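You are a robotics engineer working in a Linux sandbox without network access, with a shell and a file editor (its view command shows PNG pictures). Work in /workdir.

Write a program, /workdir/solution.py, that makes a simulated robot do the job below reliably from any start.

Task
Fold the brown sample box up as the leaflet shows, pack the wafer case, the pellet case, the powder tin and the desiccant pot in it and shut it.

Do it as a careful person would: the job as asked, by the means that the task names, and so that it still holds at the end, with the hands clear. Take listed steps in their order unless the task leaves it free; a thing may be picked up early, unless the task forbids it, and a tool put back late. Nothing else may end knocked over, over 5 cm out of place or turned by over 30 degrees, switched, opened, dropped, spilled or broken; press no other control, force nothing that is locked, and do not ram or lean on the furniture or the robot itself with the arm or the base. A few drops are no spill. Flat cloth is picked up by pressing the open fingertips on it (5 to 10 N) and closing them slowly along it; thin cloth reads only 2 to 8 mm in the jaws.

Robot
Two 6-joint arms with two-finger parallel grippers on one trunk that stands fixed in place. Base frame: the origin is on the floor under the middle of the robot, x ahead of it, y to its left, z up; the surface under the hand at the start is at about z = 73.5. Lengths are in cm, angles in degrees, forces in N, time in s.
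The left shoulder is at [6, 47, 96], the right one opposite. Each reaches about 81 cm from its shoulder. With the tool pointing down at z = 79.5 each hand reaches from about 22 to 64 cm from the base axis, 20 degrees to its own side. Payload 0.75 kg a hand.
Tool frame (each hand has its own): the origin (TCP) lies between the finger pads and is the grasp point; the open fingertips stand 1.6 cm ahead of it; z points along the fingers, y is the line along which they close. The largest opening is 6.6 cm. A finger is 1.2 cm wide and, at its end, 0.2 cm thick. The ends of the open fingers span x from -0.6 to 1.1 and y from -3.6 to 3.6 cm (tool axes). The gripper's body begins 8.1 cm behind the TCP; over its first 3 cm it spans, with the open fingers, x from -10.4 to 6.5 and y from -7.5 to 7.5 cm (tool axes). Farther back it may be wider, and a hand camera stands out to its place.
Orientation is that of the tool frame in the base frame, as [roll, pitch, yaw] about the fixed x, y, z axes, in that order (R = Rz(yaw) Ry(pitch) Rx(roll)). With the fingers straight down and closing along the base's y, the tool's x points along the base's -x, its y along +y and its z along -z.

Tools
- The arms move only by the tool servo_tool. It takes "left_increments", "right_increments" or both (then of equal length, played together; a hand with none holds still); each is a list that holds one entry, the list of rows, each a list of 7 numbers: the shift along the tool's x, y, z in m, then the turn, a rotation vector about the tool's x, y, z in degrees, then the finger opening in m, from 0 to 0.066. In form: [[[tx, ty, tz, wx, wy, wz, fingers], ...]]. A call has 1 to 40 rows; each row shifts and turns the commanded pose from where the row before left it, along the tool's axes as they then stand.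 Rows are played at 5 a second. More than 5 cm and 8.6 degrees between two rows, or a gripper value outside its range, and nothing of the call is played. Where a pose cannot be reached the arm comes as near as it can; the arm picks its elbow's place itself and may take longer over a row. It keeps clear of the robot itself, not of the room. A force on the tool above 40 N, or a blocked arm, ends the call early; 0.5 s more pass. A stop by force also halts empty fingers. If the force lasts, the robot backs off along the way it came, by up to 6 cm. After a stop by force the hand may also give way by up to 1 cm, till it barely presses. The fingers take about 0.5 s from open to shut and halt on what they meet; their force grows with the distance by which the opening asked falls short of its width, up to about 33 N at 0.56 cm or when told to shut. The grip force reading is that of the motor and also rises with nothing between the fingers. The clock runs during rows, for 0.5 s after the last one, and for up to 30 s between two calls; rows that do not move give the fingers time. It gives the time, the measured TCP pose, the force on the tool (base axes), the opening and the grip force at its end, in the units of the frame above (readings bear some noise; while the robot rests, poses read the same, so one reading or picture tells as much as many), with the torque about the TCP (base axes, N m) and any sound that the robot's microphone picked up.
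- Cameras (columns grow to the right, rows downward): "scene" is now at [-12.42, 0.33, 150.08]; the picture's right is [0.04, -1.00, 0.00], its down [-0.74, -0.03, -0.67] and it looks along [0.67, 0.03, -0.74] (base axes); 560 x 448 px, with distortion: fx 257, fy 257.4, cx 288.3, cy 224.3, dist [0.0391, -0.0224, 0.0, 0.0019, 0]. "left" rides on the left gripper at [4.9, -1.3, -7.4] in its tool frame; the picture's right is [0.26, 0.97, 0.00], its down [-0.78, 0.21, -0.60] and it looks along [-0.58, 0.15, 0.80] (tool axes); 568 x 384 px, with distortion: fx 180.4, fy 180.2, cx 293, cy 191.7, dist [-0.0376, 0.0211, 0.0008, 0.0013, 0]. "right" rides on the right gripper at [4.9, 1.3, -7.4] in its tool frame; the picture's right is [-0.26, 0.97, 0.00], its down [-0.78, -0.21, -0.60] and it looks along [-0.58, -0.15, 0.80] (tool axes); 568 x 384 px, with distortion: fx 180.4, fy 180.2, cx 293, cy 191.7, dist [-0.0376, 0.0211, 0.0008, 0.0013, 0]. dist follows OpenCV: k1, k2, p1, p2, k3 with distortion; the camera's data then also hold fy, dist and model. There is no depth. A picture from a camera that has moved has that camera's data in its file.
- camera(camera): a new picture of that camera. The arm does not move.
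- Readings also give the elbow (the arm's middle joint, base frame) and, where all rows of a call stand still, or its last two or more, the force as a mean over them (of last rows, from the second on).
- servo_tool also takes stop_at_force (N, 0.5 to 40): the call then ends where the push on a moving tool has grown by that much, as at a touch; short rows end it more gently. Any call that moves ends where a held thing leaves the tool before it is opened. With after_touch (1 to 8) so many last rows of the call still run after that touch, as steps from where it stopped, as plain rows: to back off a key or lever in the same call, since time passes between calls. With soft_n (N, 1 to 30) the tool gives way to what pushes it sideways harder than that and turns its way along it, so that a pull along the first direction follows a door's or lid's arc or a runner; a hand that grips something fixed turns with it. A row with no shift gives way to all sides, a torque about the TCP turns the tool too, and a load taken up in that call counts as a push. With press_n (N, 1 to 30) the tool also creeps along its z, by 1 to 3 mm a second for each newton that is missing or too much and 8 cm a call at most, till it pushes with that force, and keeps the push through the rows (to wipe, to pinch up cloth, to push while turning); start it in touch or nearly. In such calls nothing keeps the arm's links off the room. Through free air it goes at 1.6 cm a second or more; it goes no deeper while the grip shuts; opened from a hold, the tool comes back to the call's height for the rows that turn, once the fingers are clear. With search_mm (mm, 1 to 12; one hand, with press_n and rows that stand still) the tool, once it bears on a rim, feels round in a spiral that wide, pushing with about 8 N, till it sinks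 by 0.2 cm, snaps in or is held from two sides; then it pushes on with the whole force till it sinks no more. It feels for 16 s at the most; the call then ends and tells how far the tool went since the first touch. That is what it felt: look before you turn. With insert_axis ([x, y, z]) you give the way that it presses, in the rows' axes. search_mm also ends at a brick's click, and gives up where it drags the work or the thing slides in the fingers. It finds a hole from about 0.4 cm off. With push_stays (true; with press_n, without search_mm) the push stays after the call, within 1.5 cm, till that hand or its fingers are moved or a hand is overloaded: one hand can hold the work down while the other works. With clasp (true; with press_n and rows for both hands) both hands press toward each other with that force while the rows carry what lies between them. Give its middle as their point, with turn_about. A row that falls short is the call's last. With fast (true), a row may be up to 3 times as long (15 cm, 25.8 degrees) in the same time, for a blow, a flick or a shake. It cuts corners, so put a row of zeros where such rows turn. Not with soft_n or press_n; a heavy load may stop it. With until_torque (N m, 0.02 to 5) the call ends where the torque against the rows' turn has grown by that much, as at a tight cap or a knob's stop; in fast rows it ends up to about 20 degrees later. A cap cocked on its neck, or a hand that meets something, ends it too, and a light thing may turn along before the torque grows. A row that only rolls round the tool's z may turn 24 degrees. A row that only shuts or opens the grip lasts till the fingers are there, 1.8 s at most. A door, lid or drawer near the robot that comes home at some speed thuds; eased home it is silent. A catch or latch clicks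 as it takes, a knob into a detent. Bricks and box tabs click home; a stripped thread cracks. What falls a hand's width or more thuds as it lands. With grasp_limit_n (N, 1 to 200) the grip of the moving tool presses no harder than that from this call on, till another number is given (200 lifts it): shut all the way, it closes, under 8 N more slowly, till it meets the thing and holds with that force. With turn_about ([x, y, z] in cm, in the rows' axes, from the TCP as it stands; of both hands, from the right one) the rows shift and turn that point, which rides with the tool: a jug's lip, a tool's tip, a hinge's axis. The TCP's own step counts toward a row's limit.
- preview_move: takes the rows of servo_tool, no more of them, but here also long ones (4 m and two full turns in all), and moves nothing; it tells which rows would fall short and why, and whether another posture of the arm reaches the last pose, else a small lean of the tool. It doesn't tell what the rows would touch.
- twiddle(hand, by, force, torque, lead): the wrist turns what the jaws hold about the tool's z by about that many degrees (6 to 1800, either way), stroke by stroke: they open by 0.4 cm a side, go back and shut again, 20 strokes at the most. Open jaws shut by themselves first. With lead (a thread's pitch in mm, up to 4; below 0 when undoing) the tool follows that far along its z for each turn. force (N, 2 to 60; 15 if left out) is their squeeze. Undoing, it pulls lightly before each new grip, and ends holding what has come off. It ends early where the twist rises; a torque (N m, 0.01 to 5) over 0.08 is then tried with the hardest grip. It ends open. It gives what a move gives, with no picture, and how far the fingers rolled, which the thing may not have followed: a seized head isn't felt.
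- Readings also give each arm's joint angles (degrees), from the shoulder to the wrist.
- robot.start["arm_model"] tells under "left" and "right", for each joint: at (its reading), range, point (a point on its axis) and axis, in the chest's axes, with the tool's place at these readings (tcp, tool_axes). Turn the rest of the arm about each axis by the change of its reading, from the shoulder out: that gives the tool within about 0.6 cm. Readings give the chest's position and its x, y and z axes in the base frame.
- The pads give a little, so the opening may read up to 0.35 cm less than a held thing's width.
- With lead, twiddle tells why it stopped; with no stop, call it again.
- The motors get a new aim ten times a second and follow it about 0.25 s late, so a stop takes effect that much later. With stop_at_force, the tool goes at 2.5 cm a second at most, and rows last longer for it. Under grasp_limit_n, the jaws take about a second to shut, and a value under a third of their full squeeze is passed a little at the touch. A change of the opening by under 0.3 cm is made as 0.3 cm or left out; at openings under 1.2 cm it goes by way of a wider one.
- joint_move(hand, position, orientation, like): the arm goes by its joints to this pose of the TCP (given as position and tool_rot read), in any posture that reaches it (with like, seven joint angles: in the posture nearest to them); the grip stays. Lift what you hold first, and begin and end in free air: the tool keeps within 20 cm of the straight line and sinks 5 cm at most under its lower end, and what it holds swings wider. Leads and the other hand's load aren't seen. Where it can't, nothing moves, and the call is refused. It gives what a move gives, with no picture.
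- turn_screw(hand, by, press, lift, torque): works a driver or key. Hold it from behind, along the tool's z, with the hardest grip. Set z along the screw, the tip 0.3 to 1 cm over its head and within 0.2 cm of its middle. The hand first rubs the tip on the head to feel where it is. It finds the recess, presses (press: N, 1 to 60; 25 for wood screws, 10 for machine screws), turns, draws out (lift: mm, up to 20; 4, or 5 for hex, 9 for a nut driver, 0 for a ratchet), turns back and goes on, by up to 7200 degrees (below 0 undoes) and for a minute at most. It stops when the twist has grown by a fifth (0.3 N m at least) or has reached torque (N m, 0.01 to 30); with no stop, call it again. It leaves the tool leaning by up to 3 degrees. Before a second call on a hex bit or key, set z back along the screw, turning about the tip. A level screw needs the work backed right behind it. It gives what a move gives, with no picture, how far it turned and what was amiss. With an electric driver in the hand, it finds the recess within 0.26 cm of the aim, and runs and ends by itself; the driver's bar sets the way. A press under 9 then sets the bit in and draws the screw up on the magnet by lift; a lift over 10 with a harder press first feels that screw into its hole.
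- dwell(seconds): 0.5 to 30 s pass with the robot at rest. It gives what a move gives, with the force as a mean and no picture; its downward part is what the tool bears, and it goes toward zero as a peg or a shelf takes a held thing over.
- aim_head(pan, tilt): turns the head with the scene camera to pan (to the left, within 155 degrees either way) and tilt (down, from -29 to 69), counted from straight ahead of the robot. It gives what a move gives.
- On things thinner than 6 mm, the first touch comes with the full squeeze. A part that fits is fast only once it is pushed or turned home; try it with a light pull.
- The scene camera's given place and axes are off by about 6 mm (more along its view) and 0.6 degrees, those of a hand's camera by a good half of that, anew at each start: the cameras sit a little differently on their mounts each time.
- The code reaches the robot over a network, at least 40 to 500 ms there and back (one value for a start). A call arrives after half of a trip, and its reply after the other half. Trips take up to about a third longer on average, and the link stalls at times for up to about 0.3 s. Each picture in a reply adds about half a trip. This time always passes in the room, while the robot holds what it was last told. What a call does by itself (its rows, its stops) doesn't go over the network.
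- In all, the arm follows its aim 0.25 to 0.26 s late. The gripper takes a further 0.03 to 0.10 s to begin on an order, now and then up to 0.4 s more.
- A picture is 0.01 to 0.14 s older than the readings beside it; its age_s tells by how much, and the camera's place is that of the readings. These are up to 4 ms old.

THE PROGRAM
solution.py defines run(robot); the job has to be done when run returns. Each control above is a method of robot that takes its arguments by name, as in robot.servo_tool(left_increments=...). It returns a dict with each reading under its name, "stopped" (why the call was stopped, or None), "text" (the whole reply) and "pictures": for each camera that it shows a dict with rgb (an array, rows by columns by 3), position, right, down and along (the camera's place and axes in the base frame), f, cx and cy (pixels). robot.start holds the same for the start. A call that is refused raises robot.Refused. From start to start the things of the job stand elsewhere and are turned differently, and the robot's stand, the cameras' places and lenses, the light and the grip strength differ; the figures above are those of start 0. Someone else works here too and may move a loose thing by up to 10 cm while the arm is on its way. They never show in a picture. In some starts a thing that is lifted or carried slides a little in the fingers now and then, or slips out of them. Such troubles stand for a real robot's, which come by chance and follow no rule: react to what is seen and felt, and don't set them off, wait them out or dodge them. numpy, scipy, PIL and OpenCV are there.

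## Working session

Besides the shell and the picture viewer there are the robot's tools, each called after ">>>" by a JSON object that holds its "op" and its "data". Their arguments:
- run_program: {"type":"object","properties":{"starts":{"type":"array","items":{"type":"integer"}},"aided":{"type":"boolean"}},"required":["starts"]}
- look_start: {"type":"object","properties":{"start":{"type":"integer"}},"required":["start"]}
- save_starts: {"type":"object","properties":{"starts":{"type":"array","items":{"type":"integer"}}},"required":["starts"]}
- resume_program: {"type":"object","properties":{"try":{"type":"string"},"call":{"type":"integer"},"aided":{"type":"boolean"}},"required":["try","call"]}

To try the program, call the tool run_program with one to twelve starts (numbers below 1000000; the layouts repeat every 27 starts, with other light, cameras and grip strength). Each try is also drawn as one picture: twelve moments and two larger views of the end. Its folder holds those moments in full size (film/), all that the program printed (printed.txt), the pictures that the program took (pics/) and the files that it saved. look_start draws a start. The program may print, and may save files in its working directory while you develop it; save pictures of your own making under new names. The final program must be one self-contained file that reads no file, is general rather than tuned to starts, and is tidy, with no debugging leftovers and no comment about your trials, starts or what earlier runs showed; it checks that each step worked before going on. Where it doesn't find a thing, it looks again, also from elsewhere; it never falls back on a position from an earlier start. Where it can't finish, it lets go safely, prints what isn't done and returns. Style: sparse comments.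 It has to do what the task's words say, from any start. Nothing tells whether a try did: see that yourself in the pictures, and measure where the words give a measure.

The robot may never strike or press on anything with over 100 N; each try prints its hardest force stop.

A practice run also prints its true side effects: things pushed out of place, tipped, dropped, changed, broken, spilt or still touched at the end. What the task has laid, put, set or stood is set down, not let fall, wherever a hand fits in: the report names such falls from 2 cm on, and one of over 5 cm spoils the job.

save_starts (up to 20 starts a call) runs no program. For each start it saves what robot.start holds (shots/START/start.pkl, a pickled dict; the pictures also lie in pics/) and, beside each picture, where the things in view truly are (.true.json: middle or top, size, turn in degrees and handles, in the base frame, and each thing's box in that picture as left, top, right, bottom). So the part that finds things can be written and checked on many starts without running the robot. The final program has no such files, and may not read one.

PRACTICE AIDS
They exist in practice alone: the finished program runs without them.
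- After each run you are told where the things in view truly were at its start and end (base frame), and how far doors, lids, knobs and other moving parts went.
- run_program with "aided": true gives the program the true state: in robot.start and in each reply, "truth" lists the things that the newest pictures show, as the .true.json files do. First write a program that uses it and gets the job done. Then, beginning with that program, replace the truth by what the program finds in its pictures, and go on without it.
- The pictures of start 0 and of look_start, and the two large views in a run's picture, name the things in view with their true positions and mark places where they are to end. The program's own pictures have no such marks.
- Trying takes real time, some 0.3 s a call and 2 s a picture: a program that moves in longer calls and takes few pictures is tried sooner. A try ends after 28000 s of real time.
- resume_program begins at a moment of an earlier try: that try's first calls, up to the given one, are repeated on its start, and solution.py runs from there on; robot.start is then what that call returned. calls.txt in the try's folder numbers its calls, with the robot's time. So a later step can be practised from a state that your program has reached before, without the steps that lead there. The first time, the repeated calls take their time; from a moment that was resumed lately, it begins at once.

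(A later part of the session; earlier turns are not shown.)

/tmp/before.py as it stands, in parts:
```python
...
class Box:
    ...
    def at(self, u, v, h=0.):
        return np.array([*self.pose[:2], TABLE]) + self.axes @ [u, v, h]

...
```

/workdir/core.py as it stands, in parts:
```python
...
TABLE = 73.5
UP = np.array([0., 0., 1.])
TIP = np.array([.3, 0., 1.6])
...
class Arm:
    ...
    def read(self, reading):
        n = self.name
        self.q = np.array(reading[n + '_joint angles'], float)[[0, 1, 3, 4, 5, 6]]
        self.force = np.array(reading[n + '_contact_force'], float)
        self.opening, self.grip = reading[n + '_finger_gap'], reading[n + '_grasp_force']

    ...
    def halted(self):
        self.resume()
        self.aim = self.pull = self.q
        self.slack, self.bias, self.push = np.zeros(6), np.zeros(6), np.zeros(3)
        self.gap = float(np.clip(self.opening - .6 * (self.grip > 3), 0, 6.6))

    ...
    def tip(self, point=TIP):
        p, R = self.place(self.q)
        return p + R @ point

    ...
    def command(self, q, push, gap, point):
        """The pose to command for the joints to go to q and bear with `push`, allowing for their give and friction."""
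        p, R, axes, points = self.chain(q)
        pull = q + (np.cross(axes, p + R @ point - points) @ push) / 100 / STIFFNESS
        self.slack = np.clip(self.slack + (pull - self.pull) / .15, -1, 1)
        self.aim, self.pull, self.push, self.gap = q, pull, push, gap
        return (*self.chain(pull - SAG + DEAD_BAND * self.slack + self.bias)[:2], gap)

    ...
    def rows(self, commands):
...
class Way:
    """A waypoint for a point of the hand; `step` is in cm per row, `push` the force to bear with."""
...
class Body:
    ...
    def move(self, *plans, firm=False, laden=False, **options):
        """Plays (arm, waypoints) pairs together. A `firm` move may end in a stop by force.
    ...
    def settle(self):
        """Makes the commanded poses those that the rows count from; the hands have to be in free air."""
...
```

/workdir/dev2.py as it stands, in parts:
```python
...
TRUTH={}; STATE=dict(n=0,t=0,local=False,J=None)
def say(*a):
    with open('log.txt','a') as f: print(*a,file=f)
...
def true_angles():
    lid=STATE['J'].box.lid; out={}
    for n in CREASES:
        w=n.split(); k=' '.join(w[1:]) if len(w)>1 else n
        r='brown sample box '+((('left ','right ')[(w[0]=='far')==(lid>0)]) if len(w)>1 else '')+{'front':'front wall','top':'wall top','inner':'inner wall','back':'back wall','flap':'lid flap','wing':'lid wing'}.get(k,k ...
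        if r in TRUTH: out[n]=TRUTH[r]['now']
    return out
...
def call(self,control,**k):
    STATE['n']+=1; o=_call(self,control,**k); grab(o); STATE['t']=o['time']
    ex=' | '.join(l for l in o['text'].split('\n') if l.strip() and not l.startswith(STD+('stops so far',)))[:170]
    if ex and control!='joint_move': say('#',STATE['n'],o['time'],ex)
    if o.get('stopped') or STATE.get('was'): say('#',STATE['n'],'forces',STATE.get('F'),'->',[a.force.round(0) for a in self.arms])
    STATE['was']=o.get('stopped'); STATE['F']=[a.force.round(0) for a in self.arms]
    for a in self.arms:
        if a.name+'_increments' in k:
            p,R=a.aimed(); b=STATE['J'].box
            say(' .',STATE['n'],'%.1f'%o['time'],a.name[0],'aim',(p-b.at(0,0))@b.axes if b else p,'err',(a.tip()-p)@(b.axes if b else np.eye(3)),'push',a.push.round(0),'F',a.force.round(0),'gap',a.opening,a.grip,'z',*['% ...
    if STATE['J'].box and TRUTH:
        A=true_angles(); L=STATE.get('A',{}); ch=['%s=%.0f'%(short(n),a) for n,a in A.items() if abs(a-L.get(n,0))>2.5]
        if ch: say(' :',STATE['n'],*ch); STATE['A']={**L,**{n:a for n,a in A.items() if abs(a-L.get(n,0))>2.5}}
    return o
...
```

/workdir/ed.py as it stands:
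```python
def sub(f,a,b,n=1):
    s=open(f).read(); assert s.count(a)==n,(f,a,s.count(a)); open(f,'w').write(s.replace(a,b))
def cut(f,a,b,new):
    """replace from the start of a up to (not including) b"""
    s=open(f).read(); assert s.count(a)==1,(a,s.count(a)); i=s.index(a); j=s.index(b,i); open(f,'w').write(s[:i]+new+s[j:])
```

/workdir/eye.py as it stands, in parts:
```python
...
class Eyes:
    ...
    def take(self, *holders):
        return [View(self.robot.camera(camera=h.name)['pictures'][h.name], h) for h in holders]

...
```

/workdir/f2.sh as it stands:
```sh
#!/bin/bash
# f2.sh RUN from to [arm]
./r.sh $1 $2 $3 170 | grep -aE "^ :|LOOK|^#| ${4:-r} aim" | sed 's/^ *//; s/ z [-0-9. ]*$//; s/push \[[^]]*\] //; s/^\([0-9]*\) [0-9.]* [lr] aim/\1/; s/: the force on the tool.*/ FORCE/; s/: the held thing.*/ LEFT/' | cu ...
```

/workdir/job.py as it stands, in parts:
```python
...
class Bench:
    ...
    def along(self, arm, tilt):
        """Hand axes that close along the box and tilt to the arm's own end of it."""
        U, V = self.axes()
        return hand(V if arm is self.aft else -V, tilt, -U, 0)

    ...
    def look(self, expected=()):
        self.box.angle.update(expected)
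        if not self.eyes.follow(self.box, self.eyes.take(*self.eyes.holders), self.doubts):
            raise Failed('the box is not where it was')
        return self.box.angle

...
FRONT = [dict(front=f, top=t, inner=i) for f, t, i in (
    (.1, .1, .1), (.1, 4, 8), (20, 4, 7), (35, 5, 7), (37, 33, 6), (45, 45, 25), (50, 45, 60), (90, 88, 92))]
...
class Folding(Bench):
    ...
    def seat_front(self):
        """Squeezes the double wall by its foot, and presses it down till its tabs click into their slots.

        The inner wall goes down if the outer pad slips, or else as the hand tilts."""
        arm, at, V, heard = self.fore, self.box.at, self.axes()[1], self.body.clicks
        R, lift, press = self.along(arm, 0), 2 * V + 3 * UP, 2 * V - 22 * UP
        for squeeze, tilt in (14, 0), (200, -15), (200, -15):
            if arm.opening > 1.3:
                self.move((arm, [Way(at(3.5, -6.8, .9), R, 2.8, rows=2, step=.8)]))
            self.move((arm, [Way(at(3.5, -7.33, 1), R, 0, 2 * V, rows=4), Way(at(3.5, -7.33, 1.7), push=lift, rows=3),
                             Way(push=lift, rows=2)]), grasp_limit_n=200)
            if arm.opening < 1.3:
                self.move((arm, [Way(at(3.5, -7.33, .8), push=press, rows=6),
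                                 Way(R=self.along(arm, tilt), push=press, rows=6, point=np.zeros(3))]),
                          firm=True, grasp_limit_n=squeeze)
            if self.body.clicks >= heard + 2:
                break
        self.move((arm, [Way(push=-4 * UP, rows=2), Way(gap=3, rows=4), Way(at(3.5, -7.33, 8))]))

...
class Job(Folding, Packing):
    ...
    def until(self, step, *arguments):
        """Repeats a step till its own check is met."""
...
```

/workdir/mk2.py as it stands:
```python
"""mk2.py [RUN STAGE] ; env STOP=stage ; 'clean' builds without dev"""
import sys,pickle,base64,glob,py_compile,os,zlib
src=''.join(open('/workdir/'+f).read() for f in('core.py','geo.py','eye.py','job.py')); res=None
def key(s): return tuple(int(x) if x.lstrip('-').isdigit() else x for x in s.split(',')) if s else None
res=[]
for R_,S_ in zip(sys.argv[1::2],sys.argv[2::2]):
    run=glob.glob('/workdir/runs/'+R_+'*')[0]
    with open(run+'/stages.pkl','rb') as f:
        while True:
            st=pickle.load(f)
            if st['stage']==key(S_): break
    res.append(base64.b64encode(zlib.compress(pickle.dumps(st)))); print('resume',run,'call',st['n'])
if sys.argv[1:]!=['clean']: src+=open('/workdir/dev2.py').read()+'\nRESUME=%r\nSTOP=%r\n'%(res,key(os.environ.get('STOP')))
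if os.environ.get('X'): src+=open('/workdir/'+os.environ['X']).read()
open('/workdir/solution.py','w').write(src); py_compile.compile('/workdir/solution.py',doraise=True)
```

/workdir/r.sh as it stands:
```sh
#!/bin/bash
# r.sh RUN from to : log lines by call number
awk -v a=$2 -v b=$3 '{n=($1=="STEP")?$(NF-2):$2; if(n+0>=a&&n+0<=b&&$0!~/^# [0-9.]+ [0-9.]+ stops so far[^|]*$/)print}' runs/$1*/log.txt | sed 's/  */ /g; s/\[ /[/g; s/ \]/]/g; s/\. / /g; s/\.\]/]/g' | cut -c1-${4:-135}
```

```bash
cd /workdir && cat > rl.py <<'E'
import sys,glob,re
for pat in sys.argv[1:]:
  for d in sorted(glob.glob('runs/'+pat+'*')):
    try: L=open(d+'/log.txt').read().split('\n')
    except Exception: continue
    A={}; rows=[]; on=0
    for l in L:
        if l.startswith(' :'):
            A.update({k:v for k,v in (x.split('=') for x in l.split()[2:])})
            if rows and rows[-1][0]==l.split()[1]: rows[-1][3]=dict(A)
        m=re.match(r' \. (\d+) \S+ (\w) aim \[(.*?)\] err \[(.*?)\] push \[(.*?)\] F \[(.*?)\] gap (\S+) (\S+)',l)
        if m:
            aim,err,F=[[float(x) for x in m.group(i).split()] for i in(3,4,6)]
            if abs(aim[0]-3.5)<.05 and abs(aim[1]+19)<.1 and abs(aim[2]-7)<.1: on=5; rows.append(['-',0,0,None]); continue
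            if on and abs(aim[0]-3.5)<.05: on-=1; rows.append([m.group(1),err[2],F[2],dict(A)])
    print(d[5:].replace('_start',' '),end=' ')
    for n,e,F,a in rows[:6]:
        if n=='-': continue
        print('|%4.1f %2.0f t%s i%s %s/%s'%(e,F,a.get('top'),a.get('inner'),a.get('nS'),a.get('fS')),end='')
    print()
E
python3 rl.py 051 053 050 049 | cut -c1-150
```

```text
051 135 |-0.0  4 t62 i14 91/75|-0.2  5 t87 i20 91/91| 0.7 15 t82 i31 91/91| 1.3 22 t36 i88 91/91| 2.2 28 t31 i101 91/91
051 139 |-0.1  3 t60 i13 91/75|-0.2  5 t83 i18 91/90| 0.5 16 t83 i30 91/90|-0.3  1 t68 i81 91/90|-0.2 -0 t68 i81 91/90
051 142 |-0.2  4 t61 i3 92/76|-0.2  5 t86 i10 92/90| 0.7 18 t91 i16 92/90| 0.9 18 t52 i80 92/90| 0.9  0 t76 i76 92/90
051 147 |-0.1  5 t58 i10 91/75|-0.1  6 t84 i15 91/89| 0.7 15 t87 i23 91/92| 1.2 19 t42 i83 91/92| 2.0 25 t35 i98 91/92
051 151 | 0.1  3 t50 i16 92/75| 0.0  7 t74 i24 92/87| 0.3 12 t79 i40 92/92|-0.2  1 t69 i80 92/92|-0.1  3 t69 i80 92/92
051 152 | 0.2  4 t57 i9 91/74| 0.0  5 t83 i15 91/89| 0.7 16 t88 i22 91/92| 1.2 18 t42 i84 91/92| 2.2 24 t35 i98 91/92
051 153 |-0.3  4 t63 i6 91/76|-0.2  7 t89 i10 91/92| 0.9 22 t89 i15 91/92| 1.4 23 t56 i64 91/92| 0.0  1 t88 i69 91/89
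051 154 | 0.1  5 t60 i9 92/75| 0.0  4 t86 i14 92/89| 0.7 16 t86 i24 92/92| 1.1 18 t40 i88 92/92| 1.9 24 t36 i99 92/92
051 155 |-0.1  4 t60 i6 91/76|-0.2  6 t84 i14 91/90| 0.7 19 t88 i20 91/90| 1.1 19 t49 i79 91/90| 0.4  1 t76 i79 91/90
051 156 |-0.2  3 t58 i13 91/75|-0.1  5 t82 i19 91/89| 0.6 16 t82 i31 91/92| 0.8 17 t39 i92 91/92| 0.1  0 t70 i86 91/88
051 157 |-0.1  5 t60 i15 92/75|-0.2  6 t84 i21 92/90| 0.6 17 t78 i37 92/90| 1.1 19 t40 i88 92/90| 1.9 26 t33 i102 92/90
051 158 |-0.1  5 t62 i13 92/76|-0.3  4 t87 i18 92/90| 0.4 15 t83 i31 92/90| 0.9 17 t38 i89 92/90| 1.6 22 t32 i103 92/90
053 163 |-0.2  4 t60 i7 92/75|-0.2  6 t86 i12 92/91| 0.9 19 t86 i16 92/91| 1.3 22 t58 i64 92/91| 0.2  1 t91 i67 92/91
050 117 | 0.1  4 t62 i9 92/76|-0.2  5 t89 i14 92/90| 0.8 15 t89 i22 92/90| 1.4 21 t40 i83 92/90| 2.3 27 t34 i96 92/90
049 123 |-0.0  4 t57 i14 92/75|-0.2  6 t80 i20 92/89| 0.5 16 t80 i36 92/92| 0.7 11 t50 i85 92/92| 0.8  1 t73 i80 92/92
```

```bash
cd /workdir && python3 - <<'E'
from PIL import Image
d='runs/052_start163/pics/'
ims=[Image.open(d+n).convert('RGB') for n in('205_left.png','206_right.png','232_left.png','233_right.png')]
W=Image.new('RGB',(1136,768))
for i,m in enumerate(ims): W.paste(m,(568*(i%2),384*(i//2)))
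W.save('v/a163.png')
E
echo ok
```

```text
ok
```

View /workdir/v/a163.png

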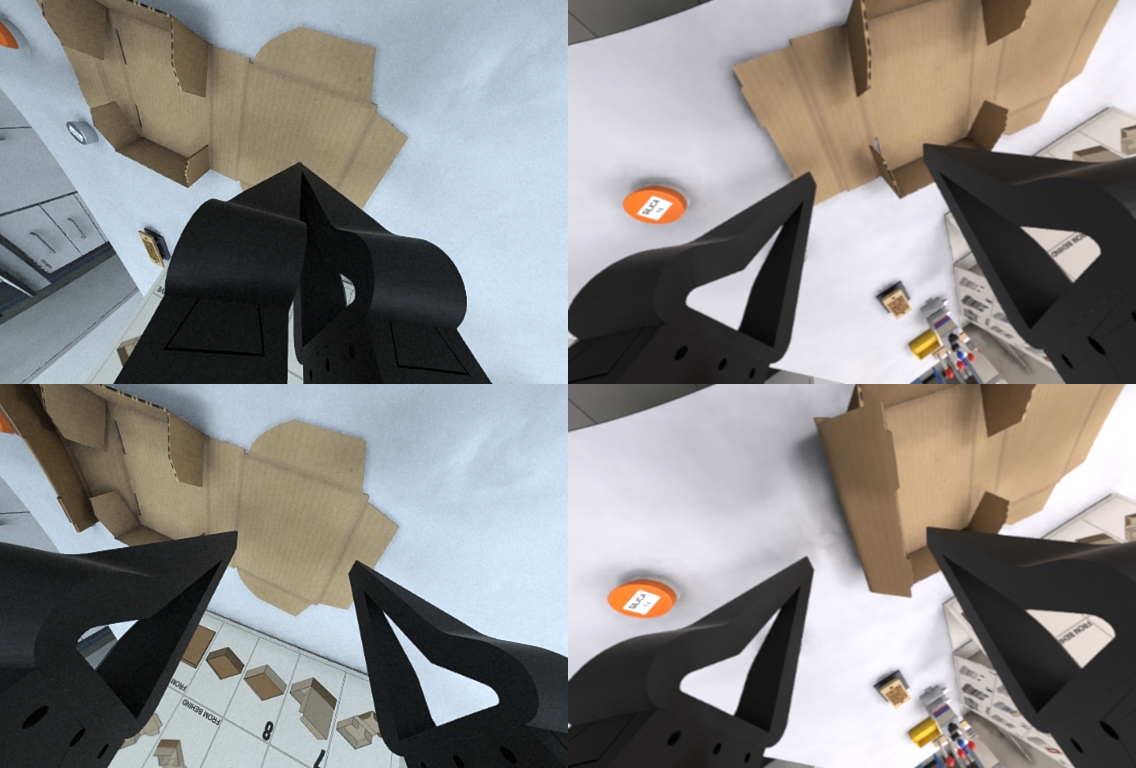

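```bash
cd /workdir && cat > xa.py <<'E'

def _exp(self):
    st=self.robot.start
    for a in self.body.arms: a.read(st); a.halted()
    braced=self.aft.tip()[2]<TABLE+4
    if braced: self.aft.adrift=False
    self.body.settle(); self.eyes.take(*self.eyes.holders); t=TRUTH['brown sample box']
    self.box.pose=np.array([t['centre'][0]+.5,t['centre'][1]+.4,(t['yaw']+90)%180-90.]); self.box.angle.update({n:a for n,a in true_angles().items() if n in('front','top','inner') or a>20})
    say('# START',true_angles()); self.tries=0; self.doubts=[FRONT]; self.look(); self.body.clicks=0
    if braced:
        self.box.angle.update(front=35,top=5,inner=5); old=Job.brace,Job.raise_front
        def once(self): Job.brace,Job.raise_front=old
        Job.brace=lambda s:None; Job.raise_front=once
    STATE['skip']=None
    n=[0]; f=Job.lock_front
    def lock_front(self):
        n[0]+=1
        if n[0]>2: raise SystemExit
        return f(self)
    Job.lock_front=lock_front
    print(self.until(self.lock_front))
Job.run=_exp
E
X=xa.py python3 mk2.py 053_start163 lock_front
```

```text
resume /workdir/runs/053_start163 call 211
```

>>> {"op": "resume_program", "data": {"try": "052_start163", "call": 186, "aided": true}}

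```text
start 163: the program ran to its end; ended at 453 s after 54 calls; force stops 0; side effects: none; picture: runs/054_start163/film.png
truly, at the start (base frame, cm): brown sample box middle [46.7, 19.8, 73.6], turned -1.0 degrees; wafer case middle [31.0, 33.3, 74.4], turned -71.0 degrees; brown sample box inside top [46.7, 20.0, 73.8], turned -1.0 degrees; pellet case middle [34.4, 54.0, 74.4], turned 169.0 degrees; powder tin middle [48.7, -22.9, 74.5], turned -118.0 degrees; desiccant pot middle [34.0, 2.4, 74.5], turned 149.0 degrees; brown sample box lid middle [47.0, 39.4, 73.6], turned to 0.0 degrees (shut 90.0, open 0.0); brown sample box left lid wing middle [37.5, 39.8, 73.6], turned to 0.0 degrees (shut 90.0, open 0.0); brown sample box lid flap middle [47.1, 48.5, 73.6], turned to 0.0 degrees (shut 90.0, open 0.0); brown sample box back wall middle [46.9, 29.9, 73.6], turned to -0.0 degrees (shut 90.0, open 0.0); brown sample box left back ear middle [36.3, 29.9, 73.6], turned to 0.0 degrees (shut 90.0, open 0.0); brown sample box right lid wing middle [56.6, 39.6, 73.6], turned to 0.0 degrees (shut 90.0, open 0.0); brown sample box left front ear middle [36.1, 9.7, 73.6], turned to -0.0 degrees (shut 90.0, open 0.0); brown sample box right back ear middle [57.4, 29.7, 73.6], turned to 0.0 degrees (shut 90.0, open 0.0); brown sample box inner wall middle [46.5, 4.3, 73.6], turned to 0.0 degrees (shut 90.0, open 0.0); brown sample box wall top middle [46.6, 7.0, 73.6], turned to -0.0 degrees (shut 90.0, open 0.0)
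truly, at the end (base frame, cm): brown sample box middle [42.3, -5.6, 73.6], turned -4.0 degrees; wafer case middle [44.8, 57.8, 74.4], turned 14.0 degrees; brown sample box inside top [42.4, -5.4, 73.8], turned -4.0 degrees; pellet case middle [34.4, 54.0, 74.4], turned 169.0 degrees; powder tin middle [51.7, -30.4, 74.5], turned -128.0 degrees; desiccant pot middle [38.0, -34.9, 74.5], turned 109.0 degrees; brown sample box wall top middle [41.8, -12.9, 78.5], turned to 85.3 degrees (shut 90.0, open 0.0); brown sample box front wall middle [41.8, -13.3, 76.1], turned to 89.4 degrees (shut 90.0, open 0.0); brown sample box inner wall middle [41.9, -12.5, 76.1], turned to 93.8 degrees (shut 90.0, open 0.0); brown sample box right front ear middle [47.1, -13.3, 76.1], turned to 89.6 degrees (shut 90.0, open 0.0); brown sample box lid flap middle [44.4, 23.1, 73.7], turned to 0.4 degrees (shut 90.0, open 0.0); brown sample box left side middle [34.3, -5.0, 76.1], turned to 91.4 degrees (shut 90.0, open 0.0); brown sample box left lid wing middle [34.2, 15.0, 73.7], turned to 1.4 degrees (shut 90.0, open 0.0); brown sample box lid middle [43.7, 14.0, 73.7], turned to -0.0 degrees (shut 90.0, open 0.0); brown sample box right side middle [50.5, -6.2, 76.1], turned to 89.0 degrees (shut 90.0, open 0.0); brown sample box right lid wing middle [53.2, 13.6, 73.7], turned to 0.4 degrees (shut 90.0, open 0.0)
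truly, parts that move: brown sample box lid turns from 90 (shut) to 0 (open) degrees: 0 at the start, -0.2 to 0.1 on the way, -0 at the end; brown sample box left lid wing turns from 90 (shut) to 0 (open) degrees: 0 at the start, 0 to 1.5 on the way, 1.4 at the end; brown sample box lid flap turns from 90 (shut) to 0 (open) degrees: 0 at the start, 0 to 0.5 on the way, 0.4 at the end; brown sample box back wall turns from 90 (shut) to 0 (open) degrees: -0 at the start, -0.2 to 3.3 on the way, 0 at the end; brown sample box left back ear turns from 90 (shut) to 0 (open) degrees: 0 at the start, -27.5 to 164.3 on the way, 82.9 at the end; brown sample box right lid wing turns from 90 (shut) to 0 (open) degrees: 0 at the start, 0 to 0.5 on the way, 0.4 at the end; brown sample box left front ear turns from 90 (shut) to 0 (open) degrees: -0 at the start, -27.6 to 156.3 on the way, 89.6 at the end; brown sample box right back ear turns from 90 (shut) to 0 (open) degrees: 0 at the start, -20.3 to 153.4 on the way, 77.3 at the end
True
```

```bash
cd /workdir; ./f2.sh 054_start163 211 262 r | cut -c1-125 | head -44; grep -a " l aim" runs/054_start163/log.txt | head -3 | cut -c1-150
```

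```text
: 212 front=49 top=41 inner=9 nS=91 nFE=88 nBE=83 fS=74 fFE=78 fBE=78
LOOK 218 3 0.85 [41.9 -5.2 -6] d [0.6 0.6 -0] front=47/49 top=43/41 inner=23/9
219 [3.5 -19 10] err [-0.21 0.02 -0.28] F [7 2 -3] gap 6.6 0.1
LOOK 222 3 0.79 [41.9 -5.2 -6] d [0.6 0.6 0] front=47/49 top=44/41 inner=23/9 nS=91/91 fS=74/74
223 [3.5 -19 7] err [-0.1 -0.11 -0.36] F [2 -0 3] gap 6.6 0.0
224 [3.5 -6.77 5.28] err [0.06 -0.36 -0.56] F [-6 -6 4] gap 6.01 0.2 => front=91 top=60 inner=13 fS=78 fFE=111
225 [3.5 -6.58 3.84] err [0.16 -0.41 -0.39] F [-7 -6 12] gap 6.03 0.9 => top=82 inner=20 fS=92
226 [3.5 -6.8 3.07] err [0.15 0.15 0.84] F [-11 -6 21] gap 4.99 1.4 => inner=24
227 [3.5 -6.68 2.25] err [0.23 0.22 1.28] F [-12 -4 24] gap 3.34 7.7 => top=56 inner=66 nFE=102 fFE=105
# 228 370.4 stopped in row 2 (right hand) LEFT
# 228 forces [array([-2., 2., 23]), array([-12., -4., 24])] -> [array([1., 0., 0]), array([-2., -2., 1])]
228 [3.5 -6.8 0.9] err [-0.1 -0.05 -0.14] F [-2 -2 1] gap 2.85 0.4 => top=87 inner=70 nFE=90 fS=89 fFE=90
# 229 forces [array([1., 0., 0]), array([-2., -2., 1])] -> [array([-2., 1., 0]), array([-7., -5., 1])]
229 [3.5 -6.8 0.9] err [-0.09 -0.13 -0.1] F [-7 -5 1] gap 2.81 2.1
230 [3.5 -7.33 1.7] err [-0.02 -0.32 -0.61] F [6 3 -8] gap 0.82 23.4 => top=73 inner=108
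231 [3.5 -7.33 0.8] err [0.01 -0.31 -0.48] F [-1 -3 19] gap 0.89 14.1 => top=77 inner=104
232 [3.5 -7.33 1.7] err [-0.05 -0.36 -0.84] F [3 -0 -10] gap 0.82 30.2
233 [3.5 -7.74 0.85] err [-0.04 -0.14 -0.49] F [-7 -10 18] gap 1.48 30.3
234 [3.5 -6.8 0.9] err [-0.19 -0.1 -0.47] F [9 8 -4] gap 2.77 0.0
235 [3.5 -7.33 1.7] err [-0.1 -0.19 -0.79] F [8 3 -10] gap 0.82 29.3
236 [3.5 -7.74 0.85] err [-0.08 0.05 -0.42] F [-9 -10 20] gap 1.43 30.1
237 [3.5 -7.33 8] err [-0.08 -0.12 -0.7] F [1 0 -4] gap 3.03 0.1
238 [-0.65 -12 12] err [0.03 -0.02 -0.09] F [6 5 -3] gap 3.03 0.1
240 [-0.65 -12 12] err [-0.16 -0.04 -0.05] F [4 4 -2] gap 3.03 0.1
LOOK 245 3 0.96 [42.1 -5.3 -5.5] d [0.5 0.3 0.5] front=89/90 top=88/78 inner=92/102 nS=92/91 fS=89/89 fFE=79/90
246 [3.5 -19 10] err [-0.12 -0.26 -0.24] F [1 1 2] gap 3.03 0.2 => back=3 nS=88 => back=0
249 [3.5 -7.33 3] err [-0.19 -0.1 -0.6] F [1 2 2] gap 2.62 0.1 => nS=91
250 [3.5 -6.8 0.9] err [-0.21 -0.24 -0.47] F [-6 -5 2] gap 2.62 0.0
251 [3.5 -7.33 1.7] err [-0.18 -0.16 -1.07] F [9 6 -10] gap 0.82 29.8
252 [3.5 -7.33 0.8] err [-0.23 -0.22 -0.58] F [-3 -5 22] gap 0.85 16.1
253 [3.5 -7.33 1.7] err [-0.23 -0.16 -1.07] F [7 3 -10] gap 0.82 29.8
254 [3.5 -7.74 0.85] err [-0.21 -0.1 -0.47] F [-6 -8 23] gap 1.5 30.0
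255 [3.5 -6.8 0.9] err [0.06 -0.39 -0.65] F [9 6 -2] gap 2.77 0.0 => inner=100
256 [3.5 -7.33 1.7] err [-0.41 0.04 -0.94] F [10 8 -10] gap 0.84 29.8 => top=79
# 257 434.7 heard: click, click
257 [3.5 -7.74 0.85] err [-0.39 0.04 -0.4] F [-12 -13 24] gap 1.44 30.8
258 [3.5 -7.33 8] err [-0.2 -0.3 -1.07] F [0 -0 -4] gap 3.04 0.0
259 [1.5 -7.15 5] err [-0.18 0.13 0.11] F [-3 -3 33] gap 4.99 0.1 => top=85 inner=94
260 [-0.94 -12 12] err [-0.1 -0.21 -0.52] F [8 4 -2] gap 5.05 0.1
262 [-0.94 -12 12] err [-0.15 -0.23 -0.45] F [6 3 -2] gap 5.05 0.0
 . 229 371.6 l aim [-8.18  0.38  0.81] err [ 0.14 -0.07  0.01] push [0. 0. 0.] F [-2.  1.  0.] gap 0.2 24.3 z 0.82 0.82
 . 239 395.7 l aim [-8.1  3.   9. ] err [-0.06  0.18 -0.53] push [0. 0. 0.] F [ 6. -7. -4.] gap 2.98 0.0 z 8.50 8.43
 . 240 399.1 l aim [-4.41 24.   12.  ] err [-0.19 -0.04 -0.1 ] push [0. 0. 0.] F [ 7. -4. -2.] gap 2.98 0.1 z 12.46 11.34
```

```bash
cd /workdir && python3 - <<'E'
from ed import *
sub('xa.py',"    if braced: self.aft.adrift=False\n","    if braced: self.aft.adrift=False; self.aft.sent=self.aft.command(self.aft.q,-18*UP,0.,TIP)[:2]\n")
sub('xa.py',"if n[0]>2:","if n[0]>1:")
E
cat xa.py > xb.py; cat >> xb.py <<'E'
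def roll_front(self):
    arm, push = self.fore, self.on_wall
    self.move((arm, [push(40, 30, 10, 42, 4.5, 0, clear=2, step=2), push(47, 40, 10, 42, 4.5, 0),
                     push(70, 50, 12, 40, 5, 2), push(86, 55, 15, 32, 6, 4)]), grasp_limit_n=200)
    for way in push(82, 80, 20, 20, 6, 5), push(78, 90, 40, 10, 5, 6), push(82, 90, 62, 3, 3.2, 7):
        self.move((arm, [way]))
Job.roll_front=roll_front
E
X=xb.py python3 mk2.py 053_start163 lock_front; sed -i 's/for n,a in A.items() if abs(a-L.get(n,0))>2.5/for n,a in A.items() if abs(a-L.get(n,0))>1.5/g' dev2.py; X=xb.py python3 mk2.py 053_start163 lock_front
```

```text
resume /workdir/runs/053_start163 call 211
resume /workdir/runs/053_start163 call 211
```

>>> {"op": "resume_program", "data": {"try": "052_start163", "call": 186, "aided": true}}

```text
start 163: the program ran to its end; ended at 394 s after 27 calls; force stops 0; side effects: none; picture: runs/055_start163/film.png
truly, at the start (base frame, cm): brown sample box middle [46.7, 19.8, 73.6], turned -1.0 degrees; wafer case middle [31.0, 33.3, 74.4], turned -71.0 degrees; brown sample box inside top [46.7, 20.0, 73.8], turned -1.0 degrees; pellet case middle [34.4, 54.0, 74.4], turned 169.0 degrees; powder tin middle [48.7, -22.9, 74.5], turned -118.0 degrees; desiccant pot middle [34.0, 2.4, 74.5], turned 149.0 degrees; brown sample box lid middle [47.0, 39.4, 73.6], turned to 0.0 degrees (shut 90.0, open 0.0); brown sample box left lid wing middle [37.5, 39.8, 73.6], turned to 0.0 degrees (shut 90.0, open 0.0); brown sample box lid flap middle [47.1, 48.5, 73.6], turned to 0.0 degrees (shut 90.0, open 0.0); brown sample box back wall middle [46.9, 29.9, 73.6], turned to -0.0 degrees (shut 90.0, open 0.0); brown sample box left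 back ear middle [36.3, 29.9, 73.6], turned to 0.0 degrees (shut 90.0, open 0.0); brown sample box right lid wing middle [56.6, 39.6, 73.6], turned to 0.0 degrees (shut 90.0, open 0.0); brown sample box left front ear middle [36.1, 9.7, 73.6], turned to -0.0 degrees (shut 90.0, open 0.0); brown sample box right back ear middle [57.4, 29.7, 73.6], turned to 0.0 degrees (shut 90.0, open 0.0); brown sample box inner wall middle [46.5, 4.3, 73.6], turned to 0.0 degrees (shut 90.0, open 0.0); brown sample box wall top middle [46.6, 7.0, 73.6], turned to -0.0 degrees (shut 90.0, open 0.0)
truly, at the end (base frame, cm): brown sample box middle [41.4, -5.9, 73.6], turned -6.0 degrees; wafer case middle [44.8, 57.8, 74.4], turned 14.0 degrees; brown sample box inside top [41.5, -5.7, 73.8], turned -6.0 degrees; pellet case middle [34.4, 54.0, 74.4], turned 169.0 degrees; powder tin middle [51.7, -30.4, 74.5], turned -128.0 degrees; desiccant pot middle [38.0, -34.9, 74.5], turned 109.0 degrees; brown sample box wall top middle [40.7, -13.2, 78.5], turned to 86.5 degrees (shut 90.0, open 0.0); brown sample box front wall middle [40.7, -13.5, 76.1], turned to 89.4 degrees (shut 90.0, open 0.0); brown sample box inner wall middle [40.7, -12.8, 76.1], turned to 92.6 degrees (shut 90.0, open 0.0); brown sample box right front ear middle [45.9, -13.7, 76.1], turned to 89.6 degrees (shut 90.0, open 0.0); brown sample box lid flap middle [44.4, 22.7, 73.7], turned to 0.4 degrees (shut 90.0, open 0.0); brown sample box lid middle [43.5, 13.7, 73.7], turned to -0.0 degrees (shut 90.0, open 0.0); brown sample box left lid wing middle [34.0, 14.9, 73.7], turned to 0.4 degrees (shut 90.0, open 0.0); brown sample box left side middle [33.4, -5.0, 76.1], turned to 91.2 degrees (shut 90.0,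 open 0.0); brown sample box right side middle [49.6, -6.7, 76.1], turned to 89.1 degrees (shut 90.0, open 0.0); brown sample box right lid wing middle [53.0, 13.0, 73.7], turned to 0.4 degrees (shut 90.0, open 0.0)
truly, parts that move: brown sample box lid turns from 90 (shut) to 0 (open) degrees: 0 at the start, 0 to 0 on the way, -0 at the end; brown sample box left lid wing turns from 90 (shut) to 0 (open) degrees: 0 at the start, 0 to 0.4 on the way, 0.4 at the end; brown sample box lid flap turns from 90 (shut) to 0 (open) degrees: 0 at the start, 0 to 0.4 on the way, 0.4 at the end; brown sample box back wall turns from 90 (shut) to 0 (open) degrees: -0 at the start, -0 to 0.2 on the way, 0 at the end; brown sample box left back ear turns from 90 (shut) to 0 (open) degrees: 0 at the start, 0 to 83 on the way, 83 at the end; brown sample box right lid wing turns from 90 (shut) to 0 (open) degrees: 0 at the start, 0 to 0.4 on the way, 0.4 at the end; brown sample box left front ear turns from 90 (shut) to 0 (open) degrees: -0 at the start, -0 to 90.1 on the way, 89.6 at the end; brown sample box right back ear turns from 90 (shut) to 0 (open) degrees: 0 at the start, 0 to 77.5 on the way, 77.4 at the end
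True
```

```bash
cd /workdir; ./f2.sh 055_start163 223 262 r | cut -c1-125 | head -24
```

```text
223 [3.5 -19 7] err [-0.03 -0.12 -0.35] F [2 0 1] gap 6.6 0.0
224 [3.5 -7.01 5.4] err [-0 -0.25 -0.52] F [-6 -6 4] gap 6.01 0.2 => front=90 top=57 inner=13 nFE=90 fS=77 fFE=110
225 [3.5 -7.1 4.22] err [-0.11 -0.14 -0.47] F [-6 -5 7] gap 6.04 1.2 => top=79 inner=18 fS=90 fFE=112
226 [3.5 -7.34 3.18] err [0.06 0.17 0.84] F [-12 -6 21] gap 4.99 0.1 => front=86 top=85 inner=22 fS=92 fFE=104
227 [3.5 -7.05 2.31] err [0.13 0.49 1.36] F [-11 -3 22] gap 3.31 3.7 => front=90 top=58 inner=65
228 [3.5 -6.8 0.9] err [-0.09 -0.03 -0.1] F [-7 -5 4] gap 2.83 0.9 => top=85 inner=72 fS=89 fFE=90
229 [3.5 -7.33 1.7] err [-0.08 -0.33 -0.93] F [9 6 -7] gap 0.82 23.8 => top=72 inner=108
# 230 375.4 heard: click, click
230 [3.5 -7.33 0.8] err [-0.07 -0.29 -0.48] F [-3 -5 23] gap 0.89 14.2 => top=81 inner=100
231 [3.5 -7.33 8] err [-0.21 -0.42 -0.87] F [-0 0 -4] gap 2.98 0.1
232 [1.5 -7.15 5] err [0.02 -0.15 0.09] F [-2 -1 38] gap 4.9 0.0 => top=87 inner=92
233 [-0.63 -12 12] err [0.01 -0.15 -0.39] F [7 4 -2] gap 4.99 0.1
235 [-0.63 -12 12] err [0.03 -0.15 -0.31] F [4 2 -3] gap 4.99 0.1
LOOK 238 3 0.96 [41.9 -5.5 -5.6] d [0.5 0.4 0.4] front=89/89 top=88/86 inner=92/93 nS=92/91 fS=89/89 fFE=79/90
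```

```bash
cd /workdir && python3 - <<'E'
from ed import *
sub('job.py',"""        R, lift, press = self.along(arm, 0), 2 * V + 3 * UP, 2 * V - 22 * UP
        for squeeze""","""        R, lift, press = self.along(arm, 0), 2 * V + 3 * UP, 2 * V - 22 * UP
        if arm.opening > 2.8:      # the inner wall may be stuck on the ears, and only a squeeze takes it past them
            self.move((arm, [Way(at(3.5, -7.1, 2.4), R, 1.3, -5 * UP, rows=6), Way(push=-5 * UP, rows=2)]))
        for squeeze""")
sub('job.py',"""            if arm.opening > 1.3:
                self.move((arm, [Way(at(3.5, -6.8, .9), R, 2.8, rows=2, step=.8)]))""","""            if arm.opening > 1.3:
                self.move((arm, [Way(at(3.5, -6.8, .9), R, 2.8, rows=2, step=.6)]))""")
E
X=xa.py python3 mk2.py 053_start163 lock_front
```

```text
resume /workdir/runs/053_start163 call 211
```

>>> {"op": "resume_program", "data": {"try": "052_start163", "call": 186, "aided": true}}

```text
start 163: the program ran to its end; ended at 404 s after 33 calls; force stops 0; side effects: none; picture: runs/056_start163/film.png
truly, at the start (base frame, cm): brown sample box middle [46.7, 19.8, 73.6], turned -1.0 degrees; wafer case middle [31.0, 33.3, 74.4], turned -71.0 degrees; brown sample box inside top [46.7, 20.0, 73.8], turned -1.0 degrees; pellet case middle [34.4, 54.0, 74.4], turned 169.0 degrees; powder tin middle [48.7, -22.9, 74.5], turned -118.0 degrees; desiccant pot middle [34.0, 2.4, 74.5], turned 149.0 degrees; brown sample box lid middle [47.0, 39.4, 73.6], turned to 0.0 degrees (shut 90.0, open 0.0); brown sample box left lid wing middle [37.5, 39.8, 73.6], turned to 0.0 degrees (shut 90.0, open 0.0); brown sample box lid flap middle [47.1, 48.5, 73.6], turned to 0.0 degrees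 (shut 90.0, open 0.0); brown sample box back wall middle [46.9, 29.9, 73.6], turned to -0.0 degrees (shut 90.0, open 0.0); brown sample box left back ear middle [36.3, 29.9, 73.6], turned to 0.0 degrees (shut 90.0, open 0.0); brown sample box right lid wing middle [56.6, 39.6, 73.6], turned to 0.0 degrees (shut 90.0, open 0.0); brown sample box left front ear middle [36.1, 9.7, 73.6], turned to -0.0 degrees (shut 90.0, open 0.0); brown sample box right back ear middle [57.4, 29.7, 73.6], turned to 0.0 degrees (shut 90.0, open 0.0); brown sample box inner wall middle [46.5, 4.3, 73.6], turned to 0.0 degrees (shut 90.0, open 0.0); brown sample box wall top middle [46.6, 7.0, 73.6], turned to -0.0 degrees (shut 90.0, open 0.0)
truly, at the end (base frame, cm): brown sample box middle [41.2, -5.8, 73.6], turned -7.0 degrees; wafer case middle [44.8, 57.8, 74.4], turned 14.0 degrees; brown sample box inside top [41.3, -5.6, 73.8], turned -7.0 degrees; pellet case middle [34.4, 54.0, 74.4], turned 169.0 degrees; powder tin middle [51.7, -30.4, 74.5], turned -128.0 degrees; desiccant pot middle [38.0, -34.9, 74.5], turned 109.0 degrees; brown sample box wall top middle [40.4, -13.1, 78.5], turned to 86.5 degrees (shut 90.0, open 0.0); brown sample box front wall middle [40.3, -13.4, 76.1], turned to 89.4 degrees (shut 90.0, open 0.0); brown sample box inner wall middle [40.4, -12.7, 76.1], turned to 92.7 degrees (shut 90.0, open 0.0); brown sample box right front ear middle [45.6, -13.7, 76.1], turned to 89.6 degrees (shut 90.0, open 0.0); brown sample box lid flap middle [44.6, 22.7, 73.7], turned to 0.4 degrees (shut 90.0, open 0.0); brown sample box lid middle [43.5, 13.7, 73.7], turned to -0.2 degrees (shut 90.0, open 0.0); brown sample box left lid wing middle [34.1, 15.1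, 73.7], turned to 0.4 degrees (shut 90.0, open 0.0); brown sample box left side middle [33.2, -4.9, 76.1], turned to 91.4 degrees (shut 90.0, open 0.0); brown sample box right side middle [49.4, -6.7, 76.1], turned to 89.1 degrees (shut 90.0, open 0.0); brown sample box right lid wing middle [53.0, 12.9, 73.7], turned to 0.4 degrees (shut 90.0, open 0.0)
truly, parts that move: brown sample box lid turns from 90 (shut) to 0 (open) degrees: 0 at the start, -0.2 to 0 on the way, -0.2 at the end; brown sample box left lid wing turns from 90 (shut) to 0 (open) degrees: 0 at the start, 0 to 0.4 on the way, 0.4 at the end; brown sample box lid flap turns from 90 (shut) to 0 (open) degrees: 0 at the start, 0 to 0.4 on the way, 0.4 at the end; brown sample box back wall turns from 90 (shut) to 0 (open) degrees: -0 at the start, -0 to 1 on the way, 0.1 at the end; brown sample box left back ear turns from 90 (shut) to 0 (open) degrees: 0 at the start, 0 to 83 on the way, 83 at the end; brown sample box right lid wing turns from 90 (shut) to 0 (open) degrees: 0 at the start, 0 to 0.4 on the way, 0.4 at the end; brown sample box left front ear turns from 90 (shut) to 0 (open) degrees: -0 at the start, -0 to 101.9 on the way, 89.6 at the end; brown sample box right back ear turns from 90 (shut) to 0 (open) degrees: 0 at the start, 0 to 77.5 on the way, 77.4 at the end
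True
```

```bash
cd /workdir; ./f2.sh 056_start163 224 262 r | cut -c1-125 | head -16
```

```text
224 [3.5 -6.77 5.28] err [0.07 -0.37 -0.64] F [-6 -6 4] gap 6.01 0.2 => front=91 top=60 inner=13 nFE=90 fS=78 fFE=111
225 [3.5 -6.58 3.84] err [0.11 -0.4 -0.34] F [-7 -7 11] gap 6.03 0.7 => top=82 inner=19 fS=92
226 [3.5 -6.8 3.07] err [0.22 0.15 0.88] F [-12 -6 22] gap 4.96 0.3 => top=80 inner=24
227 [3.5 -6.68 2.25] err [0.22 0.21 1.32] F [-13 -6 25] gap 3.34 4.7 => top=57 inner=65 nFE=102 fFE=105
# 228 370.0 stopped in row 2 (right hand) LEFT
# 228 forces [array([-2., 2., 21]), array([-13., -6., 25])] -> [array([1., -2., 0]), array([-2., -1., 0])]
228 [3.5 -7.1 2.4] err [0.12 -0.13 -0.61] F [-2 -1 0] gap 2.62 0.5 => front=88 top=88 nFE=90 fS=89 fFE=90
# 229 forces [array([1., -2., 0]), array([-2., -1., 0])] -> [array([2., -5., 18]), array([-7., -6., 3])]
229 [3.5 -7.1 2.4] err [0.1 -0.54 -0.54] F [-7 -6 3] gap 1.56 15.2 => top=78 inner=90
230 [3.5 -6.8 0.9] err [0.35 -0.28 -0.1] F [-9 -8 4] gap 2.68 1.9 => top=80 inner=79
231 [3.5 -7.33 1.7] err [0.24 -0.35 -0.57] F [7 3 -8] gap 0.85 16.2 => front=90 top=72 inner=108
232 [3.5 -7.33 0.8] err [0.28 -0.46 -0.3] F [1 -1 20] gap 0.85 16.0 => top=80 inner=101
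# 233 381.4 heard: click, click
233 [3.5 -7.33 1.7] err [0.21 -0.42 -0.66] F [2 -0 -9] gap 0.85 16.3
234 [3.5 -7.74 0.85] err [0.16 -0.4 -0.42] F [-10 -12 21] gap 1.48 30.4
235 [3.5 -7.33 8] err [-0.08 -0.46 -0.77] F [2 0 -4] gap 2.95 0.0
```

```bash
cd /workdir && sed -i 's/if n\[0\]>1:/if n[0]>2:/' xa.py && X=xa.py python3 mk2.py 053_start163 lock_front
```

```text
resume /workdir/runs/053_start163 call 211
```

>>> {"op": "resume_program", "data": {"try": "052_start163", "call": 201, "aided": true}}

```text
start 163: the program ran to its end; ended at 474 s after 54 calls; force stops 3, the hardest at 40 N; side effects: none; picture: runs/057_start163/film.png
truly, at the start (base frame, cm): brown sample box middle [46.7, 19.8, 73.6], turned -1.0 degrees; wafer case middle [31.0, 33.3, 74.4], turned -71.0 degrees; brown sample box inside top [46.7, 20.0, 73.8], turned -1.0 degrees; pellet case middle [34.4, 54.0, 74.4], turned 169.0 degrees; powder tin middle [48.7, -22.9, 74.5], turned -118.0 degrees; desiccant pot middle [34.0, 2.4, 74.5], turned 149.0 degrees; brown sample box lid middle [47.0, 39.4, 73.6], turned to 0.0 degrees (shut 90.0, open 0.0); brown sample box left lid wing middle [37.5, 39.8, 73.6], turned to 0.0 degrees (shut 90.0, open 0.0); brown sample box lid flap middle [47.1, 48.5, 73.6], turned to 0.0 degrees (shut 90.0, open 0.0); brown sample box back wall middle [46.9, 29.9, 73.6], turned to -0.0 degrees (shut 90.0, open 0.0); brown sample box left back ear middle [36.3, 29.9, 73.6], turned to 0.0 degrees (shut 90.0, open 0.0); brown sample box right lid wing middle [56.6, 39.6, 73.6], turned to 0.0 degrees (shut 90.0, open 0.0); brown sample box left front ear middle [36.1, 9.7, 73.6], turned to -0.0 degrees (shut 90.0, open 0.0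); brown sample box right back ear middle [57.4, 29.7, 73.6], turned to 0.0 degrees (shut 90.0, open 0.0); brown sample box inner wall middle [46.5, 4.3, 73.6], turned to 0.0 degrees (shut 90.0, open 0.0); brown sample box wall top middle [46.6, 7.0, 73.6], turned to -0.0 degrees (shut 90.0, open 0.0)
truly, at the end (base frame, cm): brown sample box middle [42.5, -3.8, 73.7], turned -9.0 degrees; wafer case middle [44.8, 57.8, 74.4], turned 14.0 degrees; brown sample box inside top [42.6, -3.7, 73.8], turned -9.0 degrees; pellet case middle [34.4, 54.0, 74.4], turned 169.0 degrees; powder tin middle [51.7, -30.4, 74.5], turned -128.0 degrees; desiccant pot middle [38.0, -34.9, 74.5], turned 109.0 degrees; brown sample box inner wall middle [41.2, -12.7, 79.6], turned to 70.1 degrees (shut 90.0, open 0.0); brown sample box wall top middle [41.0, -14.5, 77.8], turned to 19.3 degrees (shut 90.0, open 0.0); brown sample box front wall middle [41.2, -12.9, 75.6], turned to 51.9 degrees (shut 90.0, open 0.0); brown sample box left front ear middle [35.5, -10.7, 76.7], turned to 79.2 degrees (shut 90.0, open 0.0); brown sample box right front ear middle [47.3, -12.6, 76.7], turned to 78.2 degrees (shut 90.0, open 0.0); brown sample box lid flap middle [46.8, 24.6, 73.7], turned to 0.4 degrees (shut 90.0, open 0.0); brown sample box left lid wing middle [36.1, 17.3, 73.7], turned to 1.4 degrees (shut 90.0, open 0.0); brown sample box lid middle [45.5, 15.6, 73.6], turned to 0.0 degrees (shut 90.0, open 0.0); brown sample box left side middle [33.9, -2.5, 76.0], turned to 75.7 degrees (shut 90.0, open 0.0); brown sample box right side middle [51.3, -5.2, 76.0], turned to 74.3 degrees (shut 90.0, open 0.0)
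truly, parts that move: brown sample box lid turns from 90 (shut) to 0 (open) degrees: 0 at the start, 0 to 0 on the way, 0 at the end; brown sample box left lid wing turns from 90 (shut) to 0 (open) degrees: 0 at the start, 0 to 1.4 on the way, 1.4 at the end; brown sample box lid flap turns from 90 (shut) to 0 (open) degrees: 0 at the start, 0 to 0.4 on the way, 0.4 at the end; brown sample box back wall turns from 90 (shut) to 0 (open) degrees: -0 at the start, -0 to 3 on the way, -0 at the end; brown sample box left back ear turns from 90 (shut) to 0 (open) degrees: 0 at the start, 0 to 83 on the way, 82.8 at the end; brown sample box right lid wing turns from 90 (shut) to 0 (open) degrees: 0 at the start, 0 to 0.4 on the way, 0.4 at the end; brown sample box left front ear turns from 90 (shut) to 0 (open) degrees: -0 at the start, -0 to 109 on the way, 79.2 at the end; brown sample box right back ear turns from 90 (shut) to 0 (open) degrees: 0 at the start, 0 to 77.5 on the way, 77.2 at the end
Trying again: stopped in row 3 (right hand): the force on the tool passed its limit at 40 N (the readings are from after the stop); the commanded pose is now the measured one
Trying again: stopped in row 3 (right hand): the force on the tool passed its limit at 40 N (the readings are from after the stop); the commanded pose is now the measured one
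```

```bash
cd /workdir; ./f2.sh 057_start163 211 290 r | cut -c1-125 | head -40
```

```text
: 212 front=51 top=44 inner=34 nS=76 nFE=79 nBE=83 fS=74 fFE=78 fBE=79
LOOK 219 3 0.91 [42.2 -4.9 -6.4] d [0.5 0.4 0.6] front=51/51 top=44/44 inner=33/34
220 [3.5 -19 10] err [-0.18 -0.18 -0.35] F [2 0 1] gap 6.55 0.0 => nS=91 nFE=88
223 [3.5 -19 7] err [-0.11 -0.16 -0.37] F [2 0 3] gap 6.55 0.1
224 [3.5 -6.77 5.28] err [-0.13 -0.03 -0.4] F [-5 -2 5] gap 5.98 0.4 => front=81 top=49 inner=37 fFE=105
225 [3.5 -6.58 3.84] err [-0.12 0.31 0.02] F [-3 0 8] gap 6.06 2.8 => front=90 top=51 inner=48 nFE=90 fS=87 fFE=121
226 [3.5 -6.8 3.07] err [-0.07 0.36 0.75] F [-9 -4 20] gap 5.03 1.2 => front=84 top=53 inner=59 fS=92 fFE=115
227 [3.5 -6.68 2.25] err [-0.04 0.52 1.62] F [-17 -9 27] gap 3.96 21.4 => front=90 top=16 inner=98
228 [3.5 -7.1 2.4] err [-0.08 0.96 1.42] F [-10 -6 23] gap 3.89 30.5 => top=12 inner=103 nFE=109
# 229 407.0 stopped in row 3 (right hand) FORCE
# 229 forces [array([-4., 5., 24]), array([-10., -6., 23])] -> [array([0., 0., 3]), array([0., 1., 2])]
229 [3.5 -6.8 0.9] err [0.12 0.88 2.88] F [0 1 2] gap 4.89 0.4 => front=88 top=36 inner=78 nFE=90 fFE=112
# 230 forces [array([0., 0., 3]), array([0., 1., 2])] -> [array([6., -7., -4]), array([0., 0., -4])]
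230 [3.5 -6.13 10.78] err [-0.11 -0.15 -0.4] F [0 0 -4] gap 6.4 0.0 => front=52 inner=56 nS=76 nFE=79 fS=74 fFE=78
231 [-5.47 -42.97 22.5] err [-0.17 -0.25 0.37] F [5 -1 0] gap 6.4 0.0
LOOK 234 1 0.90 [42.9 -3.1 -6] d [0.3 0.5 -0] front=50/52 top=48/38 inner=37/56 nS=76/76 fS=71/74
235 [-1.61 -12 12] err [-0.22 -0.21 -0.51] F [-5 -4 1] gap 6.4 0.0
LOOK 238 3 0.95 [43.1 -3.2 -5.5] d [0.5 0.4 0.5] front=51/52 top=51/38 inner=42/56 nS=76/76 fS=75/74
239 [3.5 -19 10] err [-0.06 -0.24 -0.31] F [2 0 2] gap 6.4 0.0 => nS=91 nFE=88
242 [3.5 -19 7] err [-0.08 -0.21 -0.28] F [0 -0 3] gap 6.4 0.0
# 243 438.5 stopped in row 11 (right hand) LEFT
# 243 forces [array([-7., 9., 26]), array([0., -0., 3])] -> [array([1., -1., 1]), array([-2., -3., -0])]
243 [3.5 -5.86 5.14] err [0.57 -0.82 -0.68] F [-2 -3 -0] gap 6.04 0.6 => front=68 top=28 fFE=82
# 244 forces [array([1., -1., 1]), array([-2., -3., -0])] -> [array([-3., 6., 24]), array([-3., -4., -1])]
244 [3.5 -5.86 5.14] err [0.6 -0.83 -0.61] F [-3 -4 -1] gap 6.06 0.9
245 [3.5 -6.03 3.93] err [0.85 -0.93 -0.04] F [-4 -6 3] gap 5.17 7.7 => front=63 top=24 inner=74 fFE=85
246 [3.5 -6.25 2.95] err [0.81 0.03 0.48] F [-2 -3 7] gap 4.98 16.9 => front=77 top=14 inner=85 fS=76 fFE=104
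247 [3.5 -6.74 2.21] err [0.88 -0.41 0.37] F [-4 -6 10] gap 4.42 29.5 => front=69 inner=108 fS=91 fFE=98
248 [3.5 -7.1 2.4] err [0.77 -0.08 0.14] F [-2 -4 4] gap 4.41 29.0 => front=71 inner=110 fFE=100
249 [3.5 -6.8 0.9] err [0.79 -0.05 1.3] F [-10 -11 18] gap 4.3 26.3 => front=76 top=9 inner=112
250 [3.5 -7.33 1.7] err [0.54 0.27 0.51] F [4 1 -0] gap 4.28 25.0
251 [3.5 -6.8 0.9] err [0.58 -0.04 1.06] F [-10 -10 14] gap 4.15 27.0 => front=80 top=5 inner=116
252 [3.5 -7.33 1.7] err [0.29 0.25 0.22] F [4 1 -1] gap 4.11 26.2
253 [3.5 -6.8 0.9] err [0.42 -0.25 0.97] F [-11 -11 15] gap 4.09 25.8 => inner=118
254 [3.5 -7.33 1.7] err [0.39 0.24 0.13] F [10 6 -0] gap 4.06 24.7
255 [3.5 -7.33 8] err [-0.99 -0.42 -3.99] F [11 12 -22] gap 4.12 26.6 => back=2 fFE=98
# 256 459.8 stopped in row 3 (right hand) FORCE
# 256 forces [array([-3., 3., 22]), array([11., 12., -22])] -> [array([-1., -0., 3]), array([-7., -6., -3])]
256 [-1.92 -12 12] err [3.89 3.4 -8.29] F [-7 -6 -3] gap 4.15 27.8 => top=7 fFE=89
# 257 forces [array([-1., -0., 3]), array([-7., -6., -3])] -> [array([6., -7., -5]), array([-1., 0., -4])]
```

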